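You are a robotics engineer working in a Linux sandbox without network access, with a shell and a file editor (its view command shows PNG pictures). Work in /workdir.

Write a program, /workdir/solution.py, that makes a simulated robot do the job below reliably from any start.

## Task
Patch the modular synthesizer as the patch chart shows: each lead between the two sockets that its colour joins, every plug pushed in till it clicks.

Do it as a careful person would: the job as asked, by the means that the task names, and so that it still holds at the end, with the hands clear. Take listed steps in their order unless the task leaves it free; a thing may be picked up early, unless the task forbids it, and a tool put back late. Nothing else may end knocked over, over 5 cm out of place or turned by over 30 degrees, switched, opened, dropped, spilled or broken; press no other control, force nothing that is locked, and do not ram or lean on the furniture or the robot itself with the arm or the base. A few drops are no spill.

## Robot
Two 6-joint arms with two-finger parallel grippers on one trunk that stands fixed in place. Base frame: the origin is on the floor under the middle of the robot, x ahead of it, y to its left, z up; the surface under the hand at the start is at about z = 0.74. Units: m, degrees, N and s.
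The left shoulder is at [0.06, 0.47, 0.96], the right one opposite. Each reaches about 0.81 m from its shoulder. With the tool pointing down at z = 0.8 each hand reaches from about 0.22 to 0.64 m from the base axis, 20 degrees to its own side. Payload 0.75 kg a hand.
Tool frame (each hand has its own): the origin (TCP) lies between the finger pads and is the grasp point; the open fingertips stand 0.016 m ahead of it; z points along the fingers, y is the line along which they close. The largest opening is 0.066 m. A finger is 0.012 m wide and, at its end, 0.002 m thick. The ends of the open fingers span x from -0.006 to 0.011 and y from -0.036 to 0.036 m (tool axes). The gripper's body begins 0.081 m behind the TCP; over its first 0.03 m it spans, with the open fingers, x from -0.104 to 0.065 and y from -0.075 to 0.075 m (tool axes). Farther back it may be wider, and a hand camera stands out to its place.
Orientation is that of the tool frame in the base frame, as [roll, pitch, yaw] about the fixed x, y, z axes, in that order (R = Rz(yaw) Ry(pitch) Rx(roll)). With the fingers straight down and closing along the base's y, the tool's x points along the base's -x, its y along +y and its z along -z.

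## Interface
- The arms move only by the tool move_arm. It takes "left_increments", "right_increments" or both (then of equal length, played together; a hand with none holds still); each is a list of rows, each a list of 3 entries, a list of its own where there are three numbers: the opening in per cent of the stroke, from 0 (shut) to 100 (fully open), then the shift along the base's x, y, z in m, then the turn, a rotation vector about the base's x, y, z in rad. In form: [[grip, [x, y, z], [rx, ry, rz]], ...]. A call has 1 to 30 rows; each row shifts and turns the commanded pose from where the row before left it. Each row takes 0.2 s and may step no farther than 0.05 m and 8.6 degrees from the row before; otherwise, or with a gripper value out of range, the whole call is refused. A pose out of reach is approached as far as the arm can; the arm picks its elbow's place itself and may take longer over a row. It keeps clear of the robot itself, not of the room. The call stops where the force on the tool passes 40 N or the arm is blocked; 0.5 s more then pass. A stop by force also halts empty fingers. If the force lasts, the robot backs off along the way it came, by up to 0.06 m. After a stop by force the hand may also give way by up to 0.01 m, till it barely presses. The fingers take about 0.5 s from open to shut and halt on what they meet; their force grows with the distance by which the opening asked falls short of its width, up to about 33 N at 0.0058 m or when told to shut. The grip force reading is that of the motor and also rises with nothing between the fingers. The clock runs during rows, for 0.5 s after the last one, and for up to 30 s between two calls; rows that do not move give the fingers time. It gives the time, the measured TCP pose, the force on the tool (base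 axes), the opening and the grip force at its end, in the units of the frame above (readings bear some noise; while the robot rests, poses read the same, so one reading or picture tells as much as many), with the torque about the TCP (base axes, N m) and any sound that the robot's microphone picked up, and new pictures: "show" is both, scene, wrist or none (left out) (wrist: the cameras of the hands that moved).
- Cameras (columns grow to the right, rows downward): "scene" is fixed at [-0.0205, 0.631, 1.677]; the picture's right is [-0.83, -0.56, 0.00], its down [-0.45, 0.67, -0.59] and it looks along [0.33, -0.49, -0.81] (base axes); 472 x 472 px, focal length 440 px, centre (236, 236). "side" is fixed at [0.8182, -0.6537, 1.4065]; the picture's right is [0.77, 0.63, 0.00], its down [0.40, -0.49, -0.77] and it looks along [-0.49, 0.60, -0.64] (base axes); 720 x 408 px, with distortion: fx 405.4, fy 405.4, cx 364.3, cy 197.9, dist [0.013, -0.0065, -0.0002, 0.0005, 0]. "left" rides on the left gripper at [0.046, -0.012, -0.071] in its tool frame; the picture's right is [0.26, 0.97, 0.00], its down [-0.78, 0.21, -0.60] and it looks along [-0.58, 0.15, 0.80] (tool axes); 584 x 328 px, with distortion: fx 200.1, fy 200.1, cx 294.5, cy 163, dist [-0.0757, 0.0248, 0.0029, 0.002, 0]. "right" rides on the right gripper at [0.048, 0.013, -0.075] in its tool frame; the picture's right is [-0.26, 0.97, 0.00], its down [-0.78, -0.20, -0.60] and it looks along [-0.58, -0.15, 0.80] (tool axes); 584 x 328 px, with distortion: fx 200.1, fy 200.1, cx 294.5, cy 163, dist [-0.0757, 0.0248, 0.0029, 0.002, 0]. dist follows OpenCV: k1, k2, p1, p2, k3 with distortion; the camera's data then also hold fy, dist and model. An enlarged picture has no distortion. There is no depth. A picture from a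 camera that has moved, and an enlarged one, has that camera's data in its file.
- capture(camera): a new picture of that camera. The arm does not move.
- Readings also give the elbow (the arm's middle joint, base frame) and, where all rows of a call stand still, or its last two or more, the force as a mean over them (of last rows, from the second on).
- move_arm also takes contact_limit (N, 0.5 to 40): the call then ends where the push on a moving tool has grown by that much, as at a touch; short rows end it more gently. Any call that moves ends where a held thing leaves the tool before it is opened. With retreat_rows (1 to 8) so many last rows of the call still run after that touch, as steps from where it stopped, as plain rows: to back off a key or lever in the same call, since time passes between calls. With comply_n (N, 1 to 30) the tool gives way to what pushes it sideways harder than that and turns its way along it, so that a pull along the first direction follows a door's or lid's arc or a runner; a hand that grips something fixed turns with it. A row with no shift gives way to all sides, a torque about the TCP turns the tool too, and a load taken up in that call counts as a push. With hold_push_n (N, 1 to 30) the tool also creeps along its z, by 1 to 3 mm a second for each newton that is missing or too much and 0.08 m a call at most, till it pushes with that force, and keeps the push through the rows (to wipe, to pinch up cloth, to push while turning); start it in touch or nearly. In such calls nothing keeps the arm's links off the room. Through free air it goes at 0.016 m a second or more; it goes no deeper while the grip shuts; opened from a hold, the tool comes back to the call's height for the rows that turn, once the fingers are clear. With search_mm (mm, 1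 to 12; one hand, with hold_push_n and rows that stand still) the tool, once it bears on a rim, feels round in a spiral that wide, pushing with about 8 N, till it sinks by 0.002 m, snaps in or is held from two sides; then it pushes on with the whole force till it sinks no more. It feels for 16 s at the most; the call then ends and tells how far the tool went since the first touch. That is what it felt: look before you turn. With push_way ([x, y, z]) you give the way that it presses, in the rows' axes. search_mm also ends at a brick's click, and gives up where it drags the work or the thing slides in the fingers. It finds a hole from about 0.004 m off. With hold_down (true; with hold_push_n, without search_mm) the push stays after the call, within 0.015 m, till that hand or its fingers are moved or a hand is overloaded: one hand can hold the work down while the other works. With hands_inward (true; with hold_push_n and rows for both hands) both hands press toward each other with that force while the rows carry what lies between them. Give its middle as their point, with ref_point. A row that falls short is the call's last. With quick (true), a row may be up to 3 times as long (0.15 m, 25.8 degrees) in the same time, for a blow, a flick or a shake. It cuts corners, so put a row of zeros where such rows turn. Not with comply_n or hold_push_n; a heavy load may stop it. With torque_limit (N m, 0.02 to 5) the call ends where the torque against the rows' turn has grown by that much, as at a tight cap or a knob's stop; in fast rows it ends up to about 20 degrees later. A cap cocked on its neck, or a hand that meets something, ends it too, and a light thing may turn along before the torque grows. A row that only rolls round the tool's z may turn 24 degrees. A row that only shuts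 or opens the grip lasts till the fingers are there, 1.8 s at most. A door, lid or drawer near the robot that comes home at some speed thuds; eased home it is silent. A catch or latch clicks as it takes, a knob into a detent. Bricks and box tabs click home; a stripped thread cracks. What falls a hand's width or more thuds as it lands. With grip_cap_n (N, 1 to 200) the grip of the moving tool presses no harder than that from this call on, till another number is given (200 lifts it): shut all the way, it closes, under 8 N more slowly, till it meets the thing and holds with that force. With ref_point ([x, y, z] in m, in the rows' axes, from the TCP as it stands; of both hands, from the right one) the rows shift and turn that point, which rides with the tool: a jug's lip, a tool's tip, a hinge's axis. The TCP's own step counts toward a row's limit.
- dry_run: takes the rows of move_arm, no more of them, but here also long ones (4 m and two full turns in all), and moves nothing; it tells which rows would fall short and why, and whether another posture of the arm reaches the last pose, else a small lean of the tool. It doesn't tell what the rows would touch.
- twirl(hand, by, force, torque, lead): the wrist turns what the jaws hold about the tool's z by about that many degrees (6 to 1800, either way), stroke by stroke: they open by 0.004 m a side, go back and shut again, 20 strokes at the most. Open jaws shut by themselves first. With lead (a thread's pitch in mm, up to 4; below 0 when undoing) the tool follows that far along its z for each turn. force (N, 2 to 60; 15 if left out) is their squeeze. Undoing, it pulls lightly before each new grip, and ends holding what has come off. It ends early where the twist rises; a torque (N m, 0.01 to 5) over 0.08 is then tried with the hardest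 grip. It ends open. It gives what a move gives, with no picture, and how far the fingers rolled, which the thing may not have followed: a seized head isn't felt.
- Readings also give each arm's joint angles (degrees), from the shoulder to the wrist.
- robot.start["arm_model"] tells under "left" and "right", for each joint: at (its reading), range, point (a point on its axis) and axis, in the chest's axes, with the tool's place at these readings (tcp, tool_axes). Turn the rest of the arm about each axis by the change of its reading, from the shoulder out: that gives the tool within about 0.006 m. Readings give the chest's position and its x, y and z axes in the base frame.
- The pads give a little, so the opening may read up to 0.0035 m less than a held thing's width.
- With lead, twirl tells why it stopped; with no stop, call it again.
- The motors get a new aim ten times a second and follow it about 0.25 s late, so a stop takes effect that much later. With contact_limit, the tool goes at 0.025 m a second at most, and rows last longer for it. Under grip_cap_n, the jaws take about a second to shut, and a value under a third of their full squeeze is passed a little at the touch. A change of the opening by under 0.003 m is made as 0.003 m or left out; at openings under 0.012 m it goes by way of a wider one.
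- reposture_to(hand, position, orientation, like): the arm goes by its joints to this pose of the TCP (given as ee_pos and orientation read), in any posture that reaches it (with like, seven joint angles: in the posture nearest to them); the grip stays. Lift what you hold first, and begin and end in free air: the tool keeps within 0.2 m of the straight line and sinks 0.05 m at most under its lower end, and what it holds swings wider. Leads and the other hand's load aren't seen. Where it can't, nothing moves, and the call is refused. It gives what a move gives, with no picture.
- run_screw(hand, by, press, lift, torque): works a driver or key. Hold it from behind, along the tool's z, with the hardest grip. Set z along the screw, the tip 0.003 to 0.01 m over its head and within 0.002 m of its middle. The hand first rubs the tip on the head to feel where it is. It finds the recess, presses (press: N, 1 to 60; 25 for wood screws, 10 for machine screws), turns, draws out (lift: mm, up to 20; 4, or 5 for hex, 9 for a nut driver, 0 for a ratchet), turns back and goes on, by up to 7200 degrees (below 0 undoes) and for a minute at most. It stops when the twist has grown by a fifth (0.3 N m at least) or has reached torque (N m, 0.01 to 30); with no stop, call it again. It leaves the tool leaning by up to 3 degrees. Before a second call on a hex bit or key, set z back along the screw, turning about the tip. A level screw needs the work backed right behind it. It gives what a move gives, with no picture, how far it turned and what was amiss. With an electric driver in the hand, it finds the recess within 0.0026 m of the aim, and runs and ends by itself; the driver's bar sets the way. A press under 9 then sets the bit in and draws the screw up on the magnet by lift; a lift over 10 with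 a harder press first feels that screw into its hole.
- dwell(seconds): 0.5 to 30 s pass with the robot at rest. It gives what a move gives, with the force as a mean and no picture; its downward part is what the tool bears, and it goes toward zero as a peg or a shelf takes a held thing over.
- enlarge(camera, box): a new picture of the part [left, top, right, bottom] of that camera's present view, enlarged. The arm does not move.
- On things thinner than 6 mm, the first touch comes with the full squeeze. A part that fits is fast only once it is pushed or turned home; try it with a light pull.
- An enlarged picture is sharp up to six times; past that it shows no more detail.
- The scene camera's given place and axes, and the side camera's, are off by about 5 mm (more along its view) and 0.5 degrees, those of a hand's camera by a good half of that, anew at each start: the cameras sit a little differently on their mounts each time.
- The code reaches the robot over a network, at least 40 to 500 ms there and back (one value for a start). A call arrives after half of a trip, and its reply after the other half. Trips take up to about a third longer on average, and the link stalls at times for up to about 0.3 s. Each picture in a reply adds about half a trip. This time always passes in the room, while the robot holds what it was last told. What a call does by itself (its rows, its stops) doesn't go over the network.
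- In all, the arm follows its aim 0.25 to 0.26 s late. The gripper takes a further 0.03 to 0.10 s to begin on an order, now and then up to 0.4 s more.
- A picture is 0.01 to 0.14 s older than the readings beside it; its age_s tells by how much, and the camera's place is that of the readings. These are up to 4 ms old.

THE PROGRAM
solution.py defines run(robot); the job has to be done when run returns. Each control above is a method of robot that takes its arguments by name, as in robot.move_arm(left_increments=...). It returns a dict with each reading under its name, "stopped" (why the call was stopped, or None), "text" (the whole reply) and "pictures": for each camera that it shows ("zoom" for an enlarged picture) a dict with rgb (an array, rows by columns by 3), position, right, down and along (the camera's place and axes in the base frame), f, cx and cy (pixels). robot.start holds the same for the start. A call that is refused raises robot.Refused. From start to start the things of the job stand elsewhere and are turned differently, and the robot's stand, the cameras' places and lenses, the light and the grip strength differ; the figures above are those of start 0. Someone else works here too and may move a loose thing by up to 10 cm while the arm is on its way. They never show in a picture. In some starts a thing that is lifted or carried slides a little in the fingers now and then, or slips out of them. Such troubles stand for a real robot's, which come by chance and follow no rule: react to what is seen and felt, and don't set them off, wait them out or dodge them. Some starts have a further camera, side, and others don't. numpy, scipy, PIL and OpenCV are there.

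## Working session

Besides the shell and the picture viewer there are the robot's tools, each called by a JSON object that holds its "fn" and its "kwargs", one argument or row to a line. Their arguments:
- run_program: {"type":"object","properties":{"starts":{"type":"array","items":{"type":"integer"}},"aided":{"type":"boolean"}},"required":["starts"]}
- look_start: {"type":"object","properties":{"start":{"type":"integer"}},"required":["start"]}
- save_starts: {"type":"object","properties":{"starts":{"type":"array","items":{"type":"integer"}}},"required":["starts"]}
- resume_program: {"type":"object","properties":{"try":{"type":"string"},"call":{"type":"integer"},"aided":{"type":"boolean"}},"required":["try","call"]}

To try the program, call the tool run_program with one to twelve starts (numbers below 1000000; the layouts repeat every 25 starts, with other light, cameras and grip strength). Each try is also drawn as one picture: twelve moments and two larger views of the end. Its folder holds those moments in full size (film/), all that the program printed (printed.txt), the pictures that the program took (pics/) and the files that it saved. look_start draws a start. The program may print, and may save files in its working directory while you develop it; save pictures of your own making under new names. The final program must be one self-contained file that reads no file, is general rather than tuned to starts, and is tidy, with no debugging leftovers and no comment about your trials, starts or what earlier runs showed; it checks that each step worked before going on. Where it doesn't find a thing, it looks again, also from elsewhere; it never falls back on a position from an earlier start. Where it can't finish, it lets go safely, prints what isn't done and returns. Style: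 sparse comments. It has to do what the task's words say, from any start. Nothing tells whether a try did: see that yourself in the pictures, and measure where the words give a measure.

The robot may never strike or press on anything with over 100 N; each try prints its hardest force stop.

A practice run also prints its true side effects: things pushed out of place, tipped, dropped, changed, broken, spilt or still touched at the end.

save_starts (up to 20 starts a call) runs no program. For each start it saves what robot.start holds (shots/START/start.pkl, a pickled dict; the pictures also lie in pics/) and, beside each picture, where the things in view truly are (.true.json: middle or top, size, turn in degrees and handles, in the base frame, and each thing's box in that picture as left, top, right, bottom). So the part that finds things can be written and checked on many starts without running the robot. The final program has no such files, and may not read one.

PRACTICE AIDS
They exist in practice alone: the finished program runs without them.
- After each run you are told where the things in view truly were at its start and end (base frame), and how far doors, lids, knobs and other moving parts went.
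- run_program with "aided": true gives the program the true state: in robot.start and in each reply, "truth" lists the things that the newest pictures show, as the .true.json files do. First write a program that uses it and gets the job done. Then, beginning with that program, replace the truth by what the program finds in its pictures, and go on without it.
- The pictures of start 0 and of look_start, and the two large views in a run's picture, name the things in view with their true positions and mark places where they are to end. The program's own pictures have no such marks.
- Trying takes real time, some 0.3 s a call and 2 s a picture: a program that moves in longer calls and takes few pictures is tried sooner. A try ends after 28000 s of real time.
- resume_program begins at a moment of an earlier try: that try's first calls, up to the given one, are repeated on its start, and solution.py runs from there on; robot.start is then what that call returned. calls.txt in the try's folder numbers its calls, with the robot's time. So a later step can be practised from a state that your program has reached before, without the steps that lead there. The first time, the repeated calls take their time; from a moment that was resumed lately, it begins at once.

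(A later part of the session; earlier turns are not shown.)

```bash
cd /workdir && ls && ls src dev && wc -l src/*.py && cat src/a_base.py
```

```text
dev
pics
runs
shots
solution.py
src
src_v1
src_v2
start0
view
dev:
barrel_px.pkl
barrel_px2.pkl
bg_px.pkl
build.py
c1.py
c2.py
c3.py
c4.py
c5.py
c6.py
c7.py
c8.py
cal_004_start11.pkl
cal_004_start2.pkl
cam.py
core0.py
draw.py
e1.py
e10.py
e2.py
e3.py
e4.py
e5.py
e6.py
e7.py
e8.py
e9.py
edit.py
f1.py
fake.py
h6.py
h7.py
h8.py
h9.py
harness.py
kin.py
lay.py
layouts.pkl
lib.py
montage.py
n.sh
panel.py
pics.py
resume.py
t1.py
t2.py
t3.py
t4.py
t5.py
t6.py
t7.py
t8.py
truths.py
white.pkl
x10.py
x11.py
x12.py
x2.py
x3.py
x4.py
x5.py
x6.py
x7.py
x8.py
x9.py

src:
a_base.py
b_arm.py
c_panel.py
d_plug.py
e_rig.py
f_job.py
  185 src/a_base.py
  120 src/b_arm.py
  205 src/c_panel.py
  174 src/d_plug.py
  268 src/e_rig.py
  451 src/f_job.py
 1403 total
"""Patch the modular synthesizer as its chart shows.

Both arms are first calibrated against the socket rings. A plug is then picked up by its pin, passed
to the other hand, which takes the barrel from behind, and pushed into its socket till it clicks.
"""
import cv2
import numpy as np
from scipy import ndimage
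from scipy.optimize import least_squares
from scipy.spatial.transform import Rotation

X, Y, Z = np.eye(3)
DEG = np.pi / 180


class Failed(Exception):
    pass


# ---------------------------------------------------------------- geometry (poses are 4 x 4, batched)

def norm(v):
    return np.linalg.norm(v, axis=-1)


def unit(v):
    return v / np.maximum(norm(v), 1e-12)[..., None]


def dot(a, b):
    return (a * b).sum(-1)


def over(x):
    return np.maximum(x, 0)


def vec(*parts):
    return np.stack(np.broadcast_arrays(*parts), -1).astype(float)


def pose(position=(0, 0, 0), axes=np.eye(3)):
    position = np.asarray(position, float)
    out = np.zeros(np.broadcast_shapes(position.shape[:-1], axes.shape[:-2]) + (4, 4))
    out[..., :3, :3], out[..., :3, 3], out[..., 3, 3] = axes, position, 1
    return out


def spin(angle, i, j):
    out = pose(np.zeros(np.shape(angle) + (3,)))
    out[..., i, i] = out[..., j, j] = np.cos(angle)
    out[..., j, i], out[..., i, j] = np.sin(angle), -np.sin(angle)
    return out


def rx(angle):
    return spin(angle, 1, 2)


def ry(angle):
    return spin(angle, 2, 0)


def rz(angle):
    return spin(angle, 0, 1)


def place(frame):
    return frame[..., :3, 3]


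def axis(frame, i=2):
    return frame[..., :3, i]


def inv(frame):
    axes = np.swapaxes(frame[..., :3, :3], -1, -2)
    return pose(-(axes @ frame[..., :3, 3:])[..., 0], axes)


def apply(frame, points):
    return np.asarray(points) @ np.swapaxes(frame[..., :3, :3], -1, -2) + frame[..., None, :3, 3]


def nudge(six):
    return pose(six[..., :3], Rotation.from_rotvec(six[..., 3:]).as_matrix())


def between(a, b):
    step = inv(a) @ b
    return np.concatenate([place(step), Rotation.from_matrix(step[..., :3, :3]).as_rotvec()], -1)


def turn_between(a, b):
    return Rotation.from_matrix(b[..., :3, :3] @ np.swapaxes(a[..., :3, :3], -1, -2)).as_rotvec()


def facing(position, direction):
    """A pose with z along the direction and y level."""
    return (pose(position) @ rz(np.arctan2(direction[..., 1], direction[..., 0]))
            @ ry(np.arctan2(norm(direction[..., :2]), direction[..., 2])))


def box_distance(points, low, high):
    out = np.maximum(low - points, points - high)
    return norm(over(out)) + np.minimum(out.max(-1), 0)


def rod_distance(points, a, b):
    share = np.clip((points - a) @ (b - a) / dot(b - a, b - a), 0, 1)
    return norm(points - a - share[..., None] * (b - a))


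def minimise(cost, middle, spread, rounds=14, size=300, first=1500):
    """Evolutionary search; cost takes a batch of parameter rows."""
    random = np.random.default_rng(0)
    middle, spread = np.array(middle, float), np.array(spread, float)
    pool = np.vstack([middle, middle + spread * random.uniform(-1, 1, (first, len(middle)))])
    costs = cost(pool)
    for turn in range(rounds):
        keep = np.argsort(costs)[:max(size // (3 + turn), 12)]
        pool, costs = pool[keep], costs[keep]
        a, b, c = pool[random.integers(len(pool), size=(3, size))]
        young = a + (b - c) * random.uniform(0, 1, (size, 1))
        young += spread * random.normal(size=young.shape) * 0.12 * 0.7 ** turn
        pool, costs = np.vstack([pool, young]), np.concatenate([costs, cost(young)])
    return pool[costs.argmin()], costs.min()


# ---------------------------------------------------------------- pictures

def camera_pose(picture):
    axes = np.stack([picture['right'], picture['down'], picture['along']], 1)
    return pose(picture['position'], Rotation.from_matrix(axes).as_matrix())


def sample(image, pixels):
    flat = np.nan_to_num(pixels, nan=-9).clip(-9, 9999).astype(np.float32).reshape(-1, pixels.shape[-2], 2)
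    parts = [cv2.remap(image, part, None, cv2.INTER_LINEAR) for part in np.array_split(flat, len(flat) // 30000 + 1)]
    return np.concatenate(parts).reshape(pixels.shape[:-1] + image.shape[2:])


def blur(image, sigma):
    return cv2.GaussianBlur(image.astype(np.float32), (0, 0), sigma)


def chroma(rgb):
    """log(red / green) + i log(green / blue), with the camera's tone curve taken out."""
    rgb = rgb.astype(np.float32)
    return np.log((rgb + 4) / (315 - rgb)) @ np.complex64([1, 1j - 1, -1j])


class View:
    def __init__(self, picture, frame, cast=0):
        self.rgb, self.pose, self.cast = np.asarray(picture['rgb']), frame, cast
        self.f = np.array([picture['f'], picture.get('fy', picture['f'])], float)
        self.centre = np.array([picture['cx'], picture['cy']], float)
        self.dist = np.array(picture.get('dist', np.zeros(5)), float)
        self.size = np.array(self.rgb.shape[1::-1])

    def project(self, points, frame=None):
        frame = self.pose if frame is None else frame
        local = (points - place(frame)) @ frame[:3, :3]
        flat = local[..., :2] / np.where(local[..., 2:] > 0.005, local[..., 2:], np.nan)
        if self.dist.any():
            k1, k2, p1, p2, k3 = self.dist
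            x, y = flat[..., 0], flat[..., 1]
            r = x * x + y * y
            gain = 1 + r * (k1 + r * (k2 + r * k3)) + 2 * (p1 * y + p2 * x)
            flat = flat * gain[..., None] + r[..., None] * [p2, p1]
        return flat * self.f + self.centre

    def rays(self, pixels):
        flat = (np.reshape(pixels, (-1, 1, 2)) - self.centre) / self.f
        flat = cv2.undistortPointsIter(flat, np.eye(3), self.dist, None, None, (cv2.TERM_CRITERIA_COUNT, 25, 0))
        return unit(np.c_[flat[:, 0], np.ones(len(flat))] @ self.pose[:3, :3].T)

    def shows(self, points, border=0):
        pixels = self.project(points)
        return ((pixels >= border) & (pixels <= self.size - 1 - border)).all(-1)

    def rectify(self, plane, half, step):
        """The picture laid on the x-y plane of a pose; returns it with each pixel's place in that plane."""
        grid = vec(*np.meshgrid(*(np.arange(-h, h, step) for h in half), indexing='ij'), 0)
        return sample(self.rgb, self.project(apply(plane, grid))), grid
```

```bash
cd /workdir && cat src/b_arm.py
```

```text
# ---------------------------------------------------------------- the arms

UPPER_ARM, FOREARM, HAND = 0.3059, 0.3, 0.2
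STROKE = 0.066
JOINT_LOW = np.array([-120, -60, 22, -150, 16, -166]) * DEG
JOINT_HIGH = np.array([120, 78, 155, 150, 118, 166]) * DEG
PLAY = np.array([0.17, 0.62, 0.43, 0.25, 0.1, 0.22]) * DEG
STIFFNESS = np.array([43, 235, 250, 40, 90, 20])

# Balls (x, y, z, radius) that cover the hand; a finger's y counts from its pad.
FINGER_BALLS = np.array([
    [0, 1, 13.5, 2], [7.5, 1, 14, 2], [3.5, 2, 9, 3], [-1, 3, 3, 4], [7, 3, 3, 4], [-3, 5, -5, 5], [7.5, 5.5, -5, 5.5],
    [-5, 7, -15, 6], [8, 9, -15, 7], [-8, 11, -30, 10], [12, 13, -30, 11], [-16, 14, -52, 14], [14, 16, -50, 15],
    [0, 15, -73, 22]]) / 1000
BODY_BALLS = np.array([
    [0, -56, -94, 27], [0, -20, -94, 27], [0, 20, -94, 27], [0, 56, -94, 27], [-87, 0, -125, 36], [-45, 0, -125, 26],
    [0, 0, -130, 40], [0, 0, -168, 40], [0, 0, -205, 45]]) / 1000
CAMERA_BALL = np.array([53, 13, -87, 14]) / 1000
# The outline of a fingertip as the hand camera sees it.
FINGER_OUTLINE = np.array([[-15, 3.63, -25], [-1.2, -0.17, 15], [8.87, 0.09, 15.6], [14.6, 14.8, -15]]) / 1000


def sag(joints):
    """How far gravity pulls the joints off their command."""
    fore = joints[..., 1] + joints[..., 2]
    lever = np.sin(fore) + 0.3 * (np.sin(fore) * np.cos(joints[..., 4])
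                                  + np.cos(fore) * np.cos(joints[..., 3]) * np.sin(joints[..., 4]))
    return vec(0, 0.62 * (1.6 * np.sin(joints[..., 1]) + lever), 0.48 * lever, 0, 0, 0) * DEG


class Arm:
    def __init__(self, start, side):
        self.side, self.sign = side, 1 if side == 'left' else -1
        self.shoulder = np.add(start['chest position'], start['arm_model'][side]['point'][1])
        self.offset = np.zeros(6)
        self.read(start)
        self.mount = self.given_mount = inv(self.tool) @ camera_pose(start['pictures'][side])
        self.lens = View(start['pictures'][side], self.mount)
        self.command = self.reading - sag(self.joints)
        self.grip, self.cast = STROKE, 0
        # The held plug's pose in the tool's frame: as last seen, and as it was taken.
        self.hold = self.anchor = None

    def read(self, reply):
        axes = Rotation.from_euler('xyz', reply[self.side + '_orientation'], degrees=True).as_matrix()
        self.reading = self.solve(pose(reply[self.side + '_ee_pos'], axes))
        self.opening = reply[self.side + '_opening']
        self.wrench = np.r_[reply.get(self.side + '_mean force', reply[self.side + '_force']), reply[self.side + '_torque']]

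    @property
    def joints(self):
        return self.reading + self.offset

    @property
    def tool(self):
        return self.forward(self.joints)

    def chain(self, joints):
        q = np.moveaxis(joints, -1, 0)
        elbow = pose(self.shoulder) @ rz(q[0]) @ ry(q[1]) @ pose(UPPER_ARM * Z)
        wrist = elbow @ ry(q[2]) @ pose(FOREARM * Z)
        return elbow, wrist, wrist @ rz(q[3]) @ ry(q[4]) @ rz(q[5]) @ pose(HAND * Z)

    def forward(self, joints):
        return self.chain(joints)[2]

    def solve(self, tool):
        wrist = place(tool) - HAND * axis(tool) - self.shoulder
        waist = np.arctan2(wrist[..., 1], wrist[..., 0])
        bend = (dot(wrist, wrist) - UPPER_ARM ** 2 - FOREARM ** 2) / (2 * UPPER_ARM * FOREARM)
        elbow = np.arccos(np.clip(bend, -1, 1))
        lift = (np.arctan2(norm(wrist[..., :2]), wrist[..., 2])
                - np.arctan2(FOREARM * np.sin(elbow), UPPER_ARM + FOREARM * np.cos(elbow)))
        w = ry(-lift - elbow) @ rz(-waist) @ tool
        # Out of reach shows as a negative elbow angle.
        return vec(waist, lift, elbow - over(bend - 1), np.arctan2(w[..., 1, 2], w[..., 0, 2]),
                   np.arccos(np.clip(w[..., 2, 2], -1, 1)), np.arctan2(w[..., 2, 1], -w[..., 2, 0]))

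    def strain(self, joints):
        """Zero inside the joints' working range."""
        reading = joints - self.offset
        return (over(JOINT_LOW - reading) + over(reading - JOINT_HIGH)).sum(-1)

    def balls(self, joints, opening):
        elbow, wrist, tool = self.chain(joints)
        finger = FINGER_BALLS + [0, opening / 2, 0, 0]
        hand = np.vstack([finger, finger * [1, -1, 1, 1], CAMERA_BALL * [1, -self.sign, 1, 1], BODY_BALLS])
        links = [apply(end, np.outer([0, -0.06, -0.12, -0.18, -0.24], Z)) for end in (wrist, elbow)]
        return np.concatenate([apply(tool, hand[:, :3])] + links, -2), np.r_[hand[:, 3], np.full(10, 0.045)]

    def yielding(self, joints, wrench):
        """How far the command must lie beyond the joints for the tool to exert a force and torque."""
        tool, moved = self.forward(joints), self.forward(joints + 1e-5 * np.eye(6))
        return wrench @ np.c_[place(moved) - place(tool), turn_between(tool, moved)].T / 1e-5 / STIFFNESS

    def commands(self, path, speed):
        """One command a row for a path of true joint angles, allowing for sag and for the play in the joints."""
        readings = np.vstack([self.reading, path - self.offset])
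        lead = self.command - self.reading + sag(self.joints)
        slack = np.clip(lead, -PLAY, PLAY)
        rest = np.clip(lead - slack, -0.3 * PLAY, 0.3 * PLAY)
        commands = [self.command]
        for before, now in zip(readings, readings[1:]):
            way = np.clip((now - before) / (0.03 * DEG), -1, 1)
            slack = np.where(way * slack > 0.7 * PLAY * abs(way), slack,
                             slack + abs(way) * (0.8 * PLAY * np.sign(way) - slack))
            commands.append(now - sag(now + self.offset) + slack + rest)
        commands = np.array(commands)
        poses = self.forward(commands)
        steps = between(poses[:-1], poses[1:])
        clock = np.r_[0, np.cumsum(np.maximum(norm(steps[:, :3]) / (0.2 * speed), norm(steps[:, 3:]) / 0.125))]
        ticks = np.linspace(0, clock[-1], int(clock[-1] * 1.1) + 2)[1:]
        return vec(*(np.interp(np.r_[ticks, clock[-1]], clock, joint) for joint in commands.T))

    def rows(self, commands):
        poses = self.forward(np.vstack([self.command, commands]))
        return [[float(100 * self.grip / STROKE), shift.tolist(), turn.tolist()]
                for shift, turn in zip(np.diff(place(poses), axis=0), turn_between(poses[:-1], poses[1:]))]
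```

```bash
cd /workdir && cat src/c_panel.py
```

```text
# ---------------------------------------------------------------- the panel

SOCKETS = {(column, row): np.array([0.023 - 0.046 * row, 0.132 - 0.066 * column, 0])
           for column in range(5) for row in range(3) if (column, row) not in ((0, 2), (3, 2))}
RINGS = np.array(list(SOCKETS.values()))
KNOBS = np.array([[0.064, 0.132 - 0.066 * column, 0] for column in range(5)])
CASE_LOW, CASE_HIGH = np.array([-0.11, -0.178, -0.07]), np.array([0.11, 0.178, 0.001])
PANEL_HEIGHT, RING_RADIUS = 0.061, 0.0086


def ring_map(image, step):
    """How much each place of a rectified picture looks like a socket's white ring."""
    reach = int(0.0125 / step)
    radius = np.hypot(*np.mgrid[-reach:reach + 1, -reach:reach + 1]) * step
    ring = np.clip((0.0083 - radius) / step + 0.5, 0, 1) * np.clip((radius - 0.0035) / step + 0.5, 0, 1)
    disc = (radius < 0.0118).astype(np.float32)
    ring = blur(ring, 0.0008 / step)
    ring = (ring - (ring * disc).sum() / disc.sum()) * disc
    white = image.min(2).astype(np.float32)
    spread = cv2.filter2D(white * white, -1, disc) - cv2.filter2D(white, -1, disc) ** 2 / disc.sum()
    return cv2.filter2D(white, -1, ring / np.sqrt((ring * ring).sum())) / np.sqrt(over(spread) + 64 * disc.sum())


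def find_rings(view, plane, half, step=0.001, least=0.6):
    image, grid = view.rectify(plane, half, step)
    score = ring_map(image, step)
    peaks = (score == ndimage.maximum_filter(score, int(0.009 / step))) & (score > least)
    found = []
    for i, j in np.argwhere(peaks[1:-1, 1:-1]) + 1:
        fine = [(a - c) / min(a - 2 * b + c, -1e-6) / 2 for a, b, c in (score[i - 1:i + 2, j], score[i, j - 1:j + 2])]
        found.append(grid[i, j] + step * np.r_[fine, 0])
    return np.reshape(found, (-1, 3))


def centre_ring(view, ring, plug):
    """Moves a ring's pose onto its outline in the picture; also gives the share of the outline that was seen."""
    white, radius = blur(view.rgb.min(2), 0.7), RING_RADIUS
    turn = np.linspace(0, 2 * np.pi, 60, endpoint=False)
    way = vec(np.cos(turn), np.sin(turn), 0)
    for reach in (0.004, 0.002, 0.001):
        across = np.linspace(-reach, reach, 33)
        points = apply(ring, way[:, None] * (radius + across)[:, None])
        values = sample(white, view.project(points))
        fall = over(-np.gradient(values, axis=1))
        share = over(fall - 0.4 * fall.max(1, keepdims=True)) * (abs(across - across[fall.argmax(1), None]) < 0.0008) + 1e-9
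        edge = share @ across / share.sum(1)
        weight = np.clip((values[:, :16].max(1) - values[:, 17:].min(1)) / 60, 0, 1) * ~hidden(view, points[:, 16], plug)
        fit = least_squares(lambda x: np.r_[weight * (x[2] + way[:, :2] @ x[:2] - edge), radius + x[2] - RING_RADIUS] / 0.0002,
                            np.zeros(3), loss='cauchy', x_scale=0.001)
        ring, radius = ring @ pose(np.r_[fit.x[:2], 0]), radius + fit.x[2]
    return ring, (weight * (abs(fit.fun[:-1]) < 1)).mean() * (abs(radius - RING_RADIUS) < 0.0006)


def match_rings(view, panel):
    """Tells which ring is which socket, however far off the guess of the panel is."""
    found = find_rings(view, panel, (0.26, 0.34))
    if len(found) < 3:
        return None
    seen, model = found[:, :2] @ [1, 1j], RINGS[:, :2] @ [1, 1j]
    i, j = np.nonzero(np.triu(abs(seen[:, None] - seen) < 0.17, 1))
    k, m = np.nonzero(abs(abs(model[:, None] - model) - 0.09) < 0.05)
    gain = ((seen[i] - seen[j])[:, None] / (model[k] - model[m])).ravel()
    shift = np.repeat(seen[i], len(k)) - gain * np.tile(model[k], len(i))
    sane = (abs(np.log(abs(gain))) < 0.22) & (abs(np.angle(gain)) < 1)
    if not sane.any():
        return None
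    gain, shift = gain[sane, None], shift[sane, None]
    gaps = abs((gain * model + shift)[..., None] - seen)

    def redness(y):
        spots = gain * (np.linspace(-0.085, 0.045, 9) + 1j * y) + shift
        return np.median(chroma(sample(view.rgb, view.project(apply(panel, vec(spots.real, spots.imag, 0))))).real, 1)

    brown = np.clip(np.maximum(redness(0.02), redness(-0.02)) - np.maximum(redness(0.066), redness(-0.066)), -0.5, 0.5)
    best = (np.exp(-(gaps.min(2) / 0.008) ** 2).sum(1) + 4 * brown - 8 * abs(shift[:, 0])).argmax()
    good = gaps[best].min(1) < 0.012
    return RINGS[good], view.project(apply(panel, found[gaps[best].argmin(1)[good]]))


def sight_panel(view, panel, least=6):
    """The camera's pose in the panel's frame with a weight for its errors, or None."""
    match = match_rings(view, panel)
    if match is None:
        return None
    rings, pixels = match
    camera = inv(panel) @ view.pose
    for tolerance in (0.007, 0.003, 0.0012, None):
        if len(rings) < (4 if tolerance else least):
            return None
        fit = least_squares(lambda x: np.r_[np.nan_to_num(view.project(rings, camera @ nudge(x)) - pixels).ravel() / 0.2,
                                            x * 3], np.zeros(6), loss='soft_l1', x_scale=0.01)
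        camera = camera @ nudge(fit.x)
        if tolerance:
            panel = view.pose @ inv(camera)
            found = find_rings(view, panel, (0.08, 0.17))
            if not len(found):
                return None
            gaps = norm(RINGS[:, None] - found)
            good = gaps.min(1) < tolerance
            rings, pixels = RINGS[good], view.project(apply(panel, found[gaps.argmin(1)[good]]))
    doubt = np.linalg.inv(fit.jac.T @ fit.jac) + np.diag(np.repeat([0.0005, 0.12 * DEG], 3) ** 2)
    return camera, np.linalg.inv(np.linalg.cholesky(doubt))


def finger_edges(view, opening):
    """The fingers' outline as a list of (start, end, ray through a measured point), in the tool's frame."""
    grey, mount = view.rgb.astype(np.float32).mean(2), view.pose
    lines = [(side * (a + opening / 2 * Y), side * (b + opening / 2 * Y)) for side in np.array([[1, 1, 1], [1, -1, 1]])
             for a, b in zip(FINGER_OUTLINE, FINGER_OUTLINE[1:])]
    ends = np.repeat(lines, 10, 0)
    points = ends[:, 0] + np.tile(np.linspace(0.15, 0.85, 10), len(lines))[:, None] * (ends[:, 1] - ends[:, 0])
    way = unit(view.project(ends[:, 1]) - view.project(ends[:, 0]))
    outward = way[:, ::-1] * [1, -1] * np.sign(ends[:, 0, 1:2])
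    across = np.linspace(-3.5, 3.5, 29)

    def profiles(pixels):
        return sample(grey, pixels[..., None, :] + across[:, None] * outward[:, None])

    def cost(shifts):
        values = profiles(view.project(points - shifts[:, None]))
        return -np.clip(values[..., 16:22].mean(-1) - values[..., 7:13].mean(-1), -40, 70).mean(1)

    shift, contrast = minimise(cost, np.zeros(3), np.full(3, 0.009), rounds=8)
    pixels = view.project(points - shift)
    values = profiles(pixels)
    slope = np.gradient(ndimage.gaussian_filter1d(values, 2, 1), axis=1)
    weight = over(slope - 0.4 * slope.max(1, keepdims=True)) + 1e-9
    rays = view.rays(pixels + outward * (weight @ across / weight.sum(1))[:, None]) @ mount[:3, :3]
    good = values[:, -4] - values[:, 3] > 40
    return (ends[good], rays[good]) if contrast < -25 else None


class Calibration:
    """Joint offsets, camera mounts and the panel's pose, fitted to all sightings together."""

    def __init__(self, arms, panel):
        self.arms, self.sightings, self.edges = arms, [], []
        self.values = self.guess = np.r_[np.zeros(24), place(panel), np.arctan2(panel[1, 0], panel[0, 0])]

    def unpack(self, values):
        parts = {arm.side: (part[:6], arm.given_mount @ nudge(part[6:]))
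                 for arm, part in zip(self.arms, values[:24].reshape(2, 12))}
        return parts, pose(values[24:27]) @ rz(values[27])

    def misfit(self, values):
        parts, panel = self.unpack(values)
        out = [values[:24] / np.tile(np.repeat([3 * DEG, 3 * DEG, 0.003, 0.35 * DEG], 3), 2),
               (values - self.guess)[24:] / [0.1, 0.1, 0.015, 1]]
        for arm, reading, camera, weight in self.sightings:
            offset, mount = parts[arm.side]
            out.append(weight @ between(panel @ camera, arm.forward(reading + offset) @ mount))
        for arm, ends, rays in self.edges:
            mount = parts[arm.side][1]
            normals = unit(np.cross(ends[:, 0] - place(mount), ends[:, 1] - place(mount)))
            out.append(dot(normals, rays @ mount[:3, :3].T) / 0.003)
        return np.concatenate(out)

    def solve(self):
        fit = least_squares(self.misfit, self.values, loss='soft_l1', f_scale=2, x_scale=0.01, ftol=1e-6)
        self.values = fit.x
        parts, panel = self.unpack(fit.x)
        for arm in self.arms:
            arm.offset, arm.mount = parts[arm.side]
        return panel


# ---------------------------------------------------------------- the chart
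# Its pose has the origin in the middle of the lower edge, x up the sheet and z out of it.

CHART_LEAN, CHART_HALF_WIDTH, CHART_HEIGHT = 60 * DEG, 0.21, 0.297
CHART_DOTS = np.vstack([RINGS, KNOBS]) * 1.165 + [0.134, 0, 0]
# Each dot, then four places on the bare paper around it.
CHART_SPOTS = (CHART_DOTS[:, None] + 0.017 * vec([0, 0.75, 0.75, -0.3, -0.3], [0, 0.75, -0.75, 1, -1], 0)).reshape(-1, 3)
INKS = {'red': (0.84, 0.25, 0.24), 'yellow': (0.97, 0.87, 0.3), 'blue': (0.27, 0.42, 0.88), 'green': (0.36, 0.72, 0.38),
        'orange': (0.97, 0.57, 0.25), None: (0.42, 0.4, 0.37)}


def find_chart(view, table):
    scale = view.f[0] / norm([0.8, 0, table + 0.1] - place(view.pose))
    white = np.log(blur(view.rgb.min(2), 0.004 * scale) + 20)

    def chart(x):
        return pose(vec(x[..., 0], x[..., 1], table)) @ rz(x[..., 2]) @ ry(-CHART_LEAN - x[..., 3])

    def cost(x, most):
        values = sample(white, view.project(apply(chart(x), CHART_SPOTS))).reshape(len(x), -1, 5)
        paper = np.sort(values[..., 1:], -1)[..., 1]
        return -(np.clip(paper - values[..., 0], -0.3, most) * (paper > np.log(90))).mean(1)

    best, contrast = minimise(lambda x: cost(x, 0.5), [0.72, 0, 0, 0], [0.24, 0.33, 0.6, 0.01], first=40000, size=900)
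    note('chart contrast', contrast) #dev
    return chart(minimise(lambda x: cost(x, 3), best, [0.01, 0.01, 0.05, 0.01])[0]) if contrast < -0.27 else None


def read_chart(view, chart):
    """The colour of each socket that shows one clearly."""
    scale = view.f[0] / norm(place(chart) - place(view.pose))
    colours = sample(blur(view.rgb, 0.0018 * scale), view.project(apply(chart, CHART_SPOTS))).reshape(-1, 5, 3)[:len(RINGS)]
    paper = np.median(colours[:, 1:], 1)
    gaps = norm((colours[:, 0] / (paper + 1))[:, None] - list(INKS.values()))
    names = [list(INKS)[i] for i in gaps.argmin(1)]
    return {key: name for key, name, gap, white in zip(SOCKETS, names, gaps.min(1), paper.min(1))
            if name and gap < 0.3 and white > 80}
```

```bash
cd /workdir && cat src/d_plug.py
```

```text
# ---------------------------------------------------------------- plugs
# A plug's pose has its origin in the middle of the barrel and z toward the tip of the pin.

BARREL_RADIUS, BARREL_END, PIN_RADIUS, TIP, BOOT_END = 0.00725, 0.018, 0.003175, 0.048, -0.0285
PIN_LENGTH = TIP - BARREL_END
# How far apart the two plugs of a lead may be without pulling it taut.
LEASH = 0.33
PLUG_BALLS = np.array([[0, 0, z, BARREL_RADIUS if z < BARREL_END else PIN_RADIUS]
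                       for z in (-0.022, -0.011, 0, 0.011, 0.024, 0.034, 0.045)])
WOOD = 0.42 + 0.67j
# Each colour's chroma, where it begins on the way there from the table's, and its least brightness unless fingers shade it.
COLOURS = {'red': (2.05 + 0.4j, 0.55, 35), 'orange': (1.55 + 1.4j, 0.5, 80), 'yellow': (0.55 + 1.95j, 0.45, 85),
           'green': (-1 + 1.1j, 0.42, 25), 'blue': (-0.75 - 0.95j, 0.68, 25)}


def boot(plug):
    return place(plug) + BOOT_END * axis(plug)


def ends(plug):
    return apply(plug, np.outer([BOOT_END, TIP], Z))


def hidden(view, points, plug, margin=0.0012):
    """Which points lie behind the plug, as the camera sees them."""
    along = np.arange(-0.027, TIP - 0.002, 0.002)
    rod = apply(plug, np.outer(along, Z)) - place(view.pose)
    gaps = norm(np.cross(unit(points - place(view.pose))[..., None, :], rod))
    return (gaps < np.where(along < BARREL_END - 0.001, BARREL_RADIUS, PIN_RADIUS) + margin).any(-1)


def colour_cast(rgb):
    rgb = blur(rgb, 1)
    off = chroma(rgb[rgb.max(2) > 130]) - WOOD
    off = off[abs(off) < 0.4]
    return complex(np.median(off.real), np.median(off.imag)) if len(off) > 2000 else 0


def colour_map(view, colour, shaded=False):
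    middle, begin, least = COLOURS[colour]
    rgb = blur(view.rgb, 0.7)
    way = (chroma(rgb) - view.cast - WOOD) / (middle - WOOD)
    aside = abs(way.imag) * abs(middle - WOOD) / (0.42 + 2.5 / (rgb.min(2) + 4))
    return (np.clip(0.5 + (way.real - begin) / 0.22, 0, 1) * np.clip(2.5 - 2 * aside, 0, 1)
            * np.clip(2 * rgb.max(2) / (12 if shaded else least) - 1.5, 0, 1)).astype(np.float32)


def outline(plugs, view, count, girth=1.0, pin_girth=None):
    """Pixels along the barrel's outline in four runs, then, with pin_girth, five runs for pin and boot; and their normals."""
    middle, along = place(plugs)[..., None, :], axis(plugs)[..., None, :]
    sight = place(view.pose) - middle
    height = dot(sight, along)
    toward = sight - height[..., None] * along
    distance, toward, share = norm(toward), unit(toward), (np.arange(count) + 0.5) / count
    side = np.cross(along, toward)

    def run(z, radius, angle):
        z, radius, angle = (part[..., None] for part in np.broadcast_arrays(z, radius, angle, share)[:3])
        return middle + z * along + radius * (np.cos(angle) * toward + np.sin(angle) * side)

    def graze(radius):
        return np.arccos(np.minimum(radius / distance, 1))

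    def flanks(back, front, thin, thick):
        return [run(back + t * (front - back), thin + t * (thick - thin), sign * graze(thick))
                for t, sign in ((share, 1), (1 - share, -1))]

    def rim(z, radius, seen, t):
        return run(z, radius, np.where(seen, graze(radius) + t * 2 * (np.pi - graze(radius)), graze(radius) * (1 - 2 * t)))

    radius = 0.0071 * girth
    runs = flanks(-0.017, 0.0175, radius, radius) + [rim(BARREL_END, radius, height > BARREL_END, share),
                                                     rim(-0.0181, 0.93 * radius, height < -BARREL_END, 1 - share)]
    if pin_girth:
        radius, ball = 0.0031 * pin_girth, middle + (TIP - PIN_RADIUS) * along
        ahead = unit(np.cross(side, unit(place(view.pose) - ball)))
        turn = (share[:, None] - 0.5) * 2.4
        runs += flanks(0.026, 0.044, radius, radius) + flanks(-0.027, -0.021, 0.003, 0.0039)
        runs += [ball - 0.003 * (np.cos(turn) * ahead + np.sin(turn) * side)]
    pixels = view.project(np.stack(runs, -3))
    return pixels, unit(np.gradient(pixels, axis=-2))[..., ::-1] * [-1, 1]


def near(base, pivot=0.0):
    """Poses near base, from three shifts and two turns about a point on the plug's axis."""
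    return lambda x: base @ pose(x[..., :3] + pivot * Z) @ rx(x[..., 3]) @ ry(x[..., 4]) @ pose(-pivot * Z)


def slipped(base, pivot):
    """Poses of a plug between the fingers; values of 3 stand for a large slip, values of 1 for the usual play."""
    return lambda x: near(base, pivot)(np.sinh(x[..., :5]) * [0.0009, 0.00004, 0.0016, 0.001, 0.09])


class PlugPicture:
    """Judges how well poses of a plug of one colour agree with a picture."""

    def __init__(self, view, colour, about, shaded):
        self.view = view
        self.radius = view.f[0] * BARREL_RADIUS / max((inv(view.pose) @ np.r_[about, 1])[2], 0.03)
        self.colour = colour_map(view, colour, shaded)
        self.soft = blur(self.colour, max(0.2 * self.radius, 0.5))
        self.light = blur(view.rgb.max(2), max(0.08 * self.radius, 0.5))
        self.smooth = 16 * np.sqrt(blur(view.rgb, 0.8) + 6)

    def agreement(self, plugs):
        pixels, normals = outline(plugs, self.view, 6)
        reach = max(0.3 * self.radius, 1.2) * normals
        contrast = (sample(self.soft, pixels - reach) - sample(self.soft, pixels + reach)).mean(-1) @ [0.3, 0.3, 0.2, 0.2]
        spots = self.view.project(apply(plugs, np.outer([-0.011, 0, 0.011, -0.032, -0.036, 0.032, 0.036, -0.025, 0.025], Z)))
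        colour, light = sample(self.colour, spots), np.log(sample(self.light, spots) + 20)
        tail = colour[..., 3:5].mean(-1) - colour[..., 5:7].mean(-1) + np.clip(light[..., 8] - light[..., 7], -1, 1)
        return contrast + 0.2 * colour[..., :3].mean(-1) + 0.1 * tail

    def contour(self, plug, girths=(0, 0)):
        return map(np.nan_to_num, outline(plug, self.view, 12, 1 + girths[0], 1 + girths[1]))

    def edges(self, plug, girths, width):
        """The edges nearest to the outline, with their normals and weights."""
        pixels, normals = self.contour(plug, girths)
        across = np.linspace(-1, 1, 41) * max(width * self.radius, 2.5)
        line = pixels[..., None, :] + across[:, None] * normals[..., None, :]
        slope = norm(np.gradient(sample(self.smooth, line), across, axis=2))
        peak = (slope * np.exp(-1.5 * (across / across[-1]) ** 2)).argmax(2)[..., None]
        top = np.take_along_axis(slope, peak, 2)
        share = over(slope - 0.5 * top) * (abs(across - across[peak]) < 2.5) + 1e-9
        colour = sample(self.colour, line)
        weight = np.clip(top[..., 0] / 5 - 0.4, 0, 1) * ((line > 2) & (line < self.view.size - 3)).all((2, 3))
        weight[:4] *= np.clip(2 * (colour[:4, :, :8].mean(2) - colour[:4, :, -4:].mean(2)), 0, 1)
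        weight[4:] *= 1 - colour[4:].max(2)
        return (pixels + normals * (share @ across / share.sum(2))[..., None], normals,
                weight * np.array([1, 1, 0.5, 0.4, 0.7, 0.7, 0.5, 0.5, 0.6])[:, None])


def fit_plug(views, colour, model, spread, shaded=False):
    """The best of the model's poses for five values within about spread, and a score that is near 1 if sure."""
    pictures = [PlugPicture(view, colour, place(model(np.zeros(5))), shaded) for view in views]
    spread = np.array(spread, float)

    def cost(values):
        plugs = model(values)
        return 0.1 * ((values / spread) ** 2).sum(-1) - np.mean([p.agreement(plugs) for p in pictures], 0)

    # The barrel is faceted, so its width as seen is an unknown of each picture.
    values = np.r_[minimise(cost, np.zeros(5), spread, rounds=16)[0], np.zeros(2 * len(views))]
    doubt = np.r_[spread / 2, np.full(2 * len(views), 0.03)]
    for width in (0.5, 0.35, 0.2, 0.15):
        edges = [p.edges(model(values), g, width) for p, g in zip(pictures, values[5:].reshape(-1, 2))]

        def misfit(x):
            out = [x / doubt]
            for p, girths, (found, normals, weight) in zip(pictures, x[5:].reshape(-1, 2), edges):
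                gaps = dot(next(p.contour(model(x), girths)) - found, normals) / (0.3 + 0.06 * width * p.radius)
                out.append((0.5 * weight * np.sign(gaps) * np.sqrt(np.log1p(gaps ** 2))).ravel())
            return np.concatenate(out)

        values = least_squares(misfit, values, x_scale=np.minimum(doubt, 0.05), max_nfev=12).x
    plug = model(values)
    return plug, float(min(p.agreement(plug) for p in pictures))


def barrels(view, colour, height):
    """Rays to the patches of a colour that are too thick to be cable, the thickest first."""
    thick = ndimage.distance_transform_edt(cv2.morphologyEx(
        (colour_map(view, colour) > 0.35).astype(np.uint8), cv2.MORPH_CLOSE, np.ones((3, 3))))
    thick = blur(thick, 1.5)
    peaks = np.argwhere((thick == ndimage.maximum_filter(thick, 7)) & (thick > 1.2))
    if not len(peaks):
        return []
    rays = view.rays(peaks[:, ::-1])
    reach = (height - place(view.pose)[2]) / np.minimum(rays[:, 2], -0.05)
    ratio = thick[tuple(peaks.T)] * reach * (rays @ axis(view.pose)) / view.f[0] / BARREL_RADIUS
    return [rays[i] for i in np.argsort(-ratio) if 0.5 < ratio[i] < 2.5]
```

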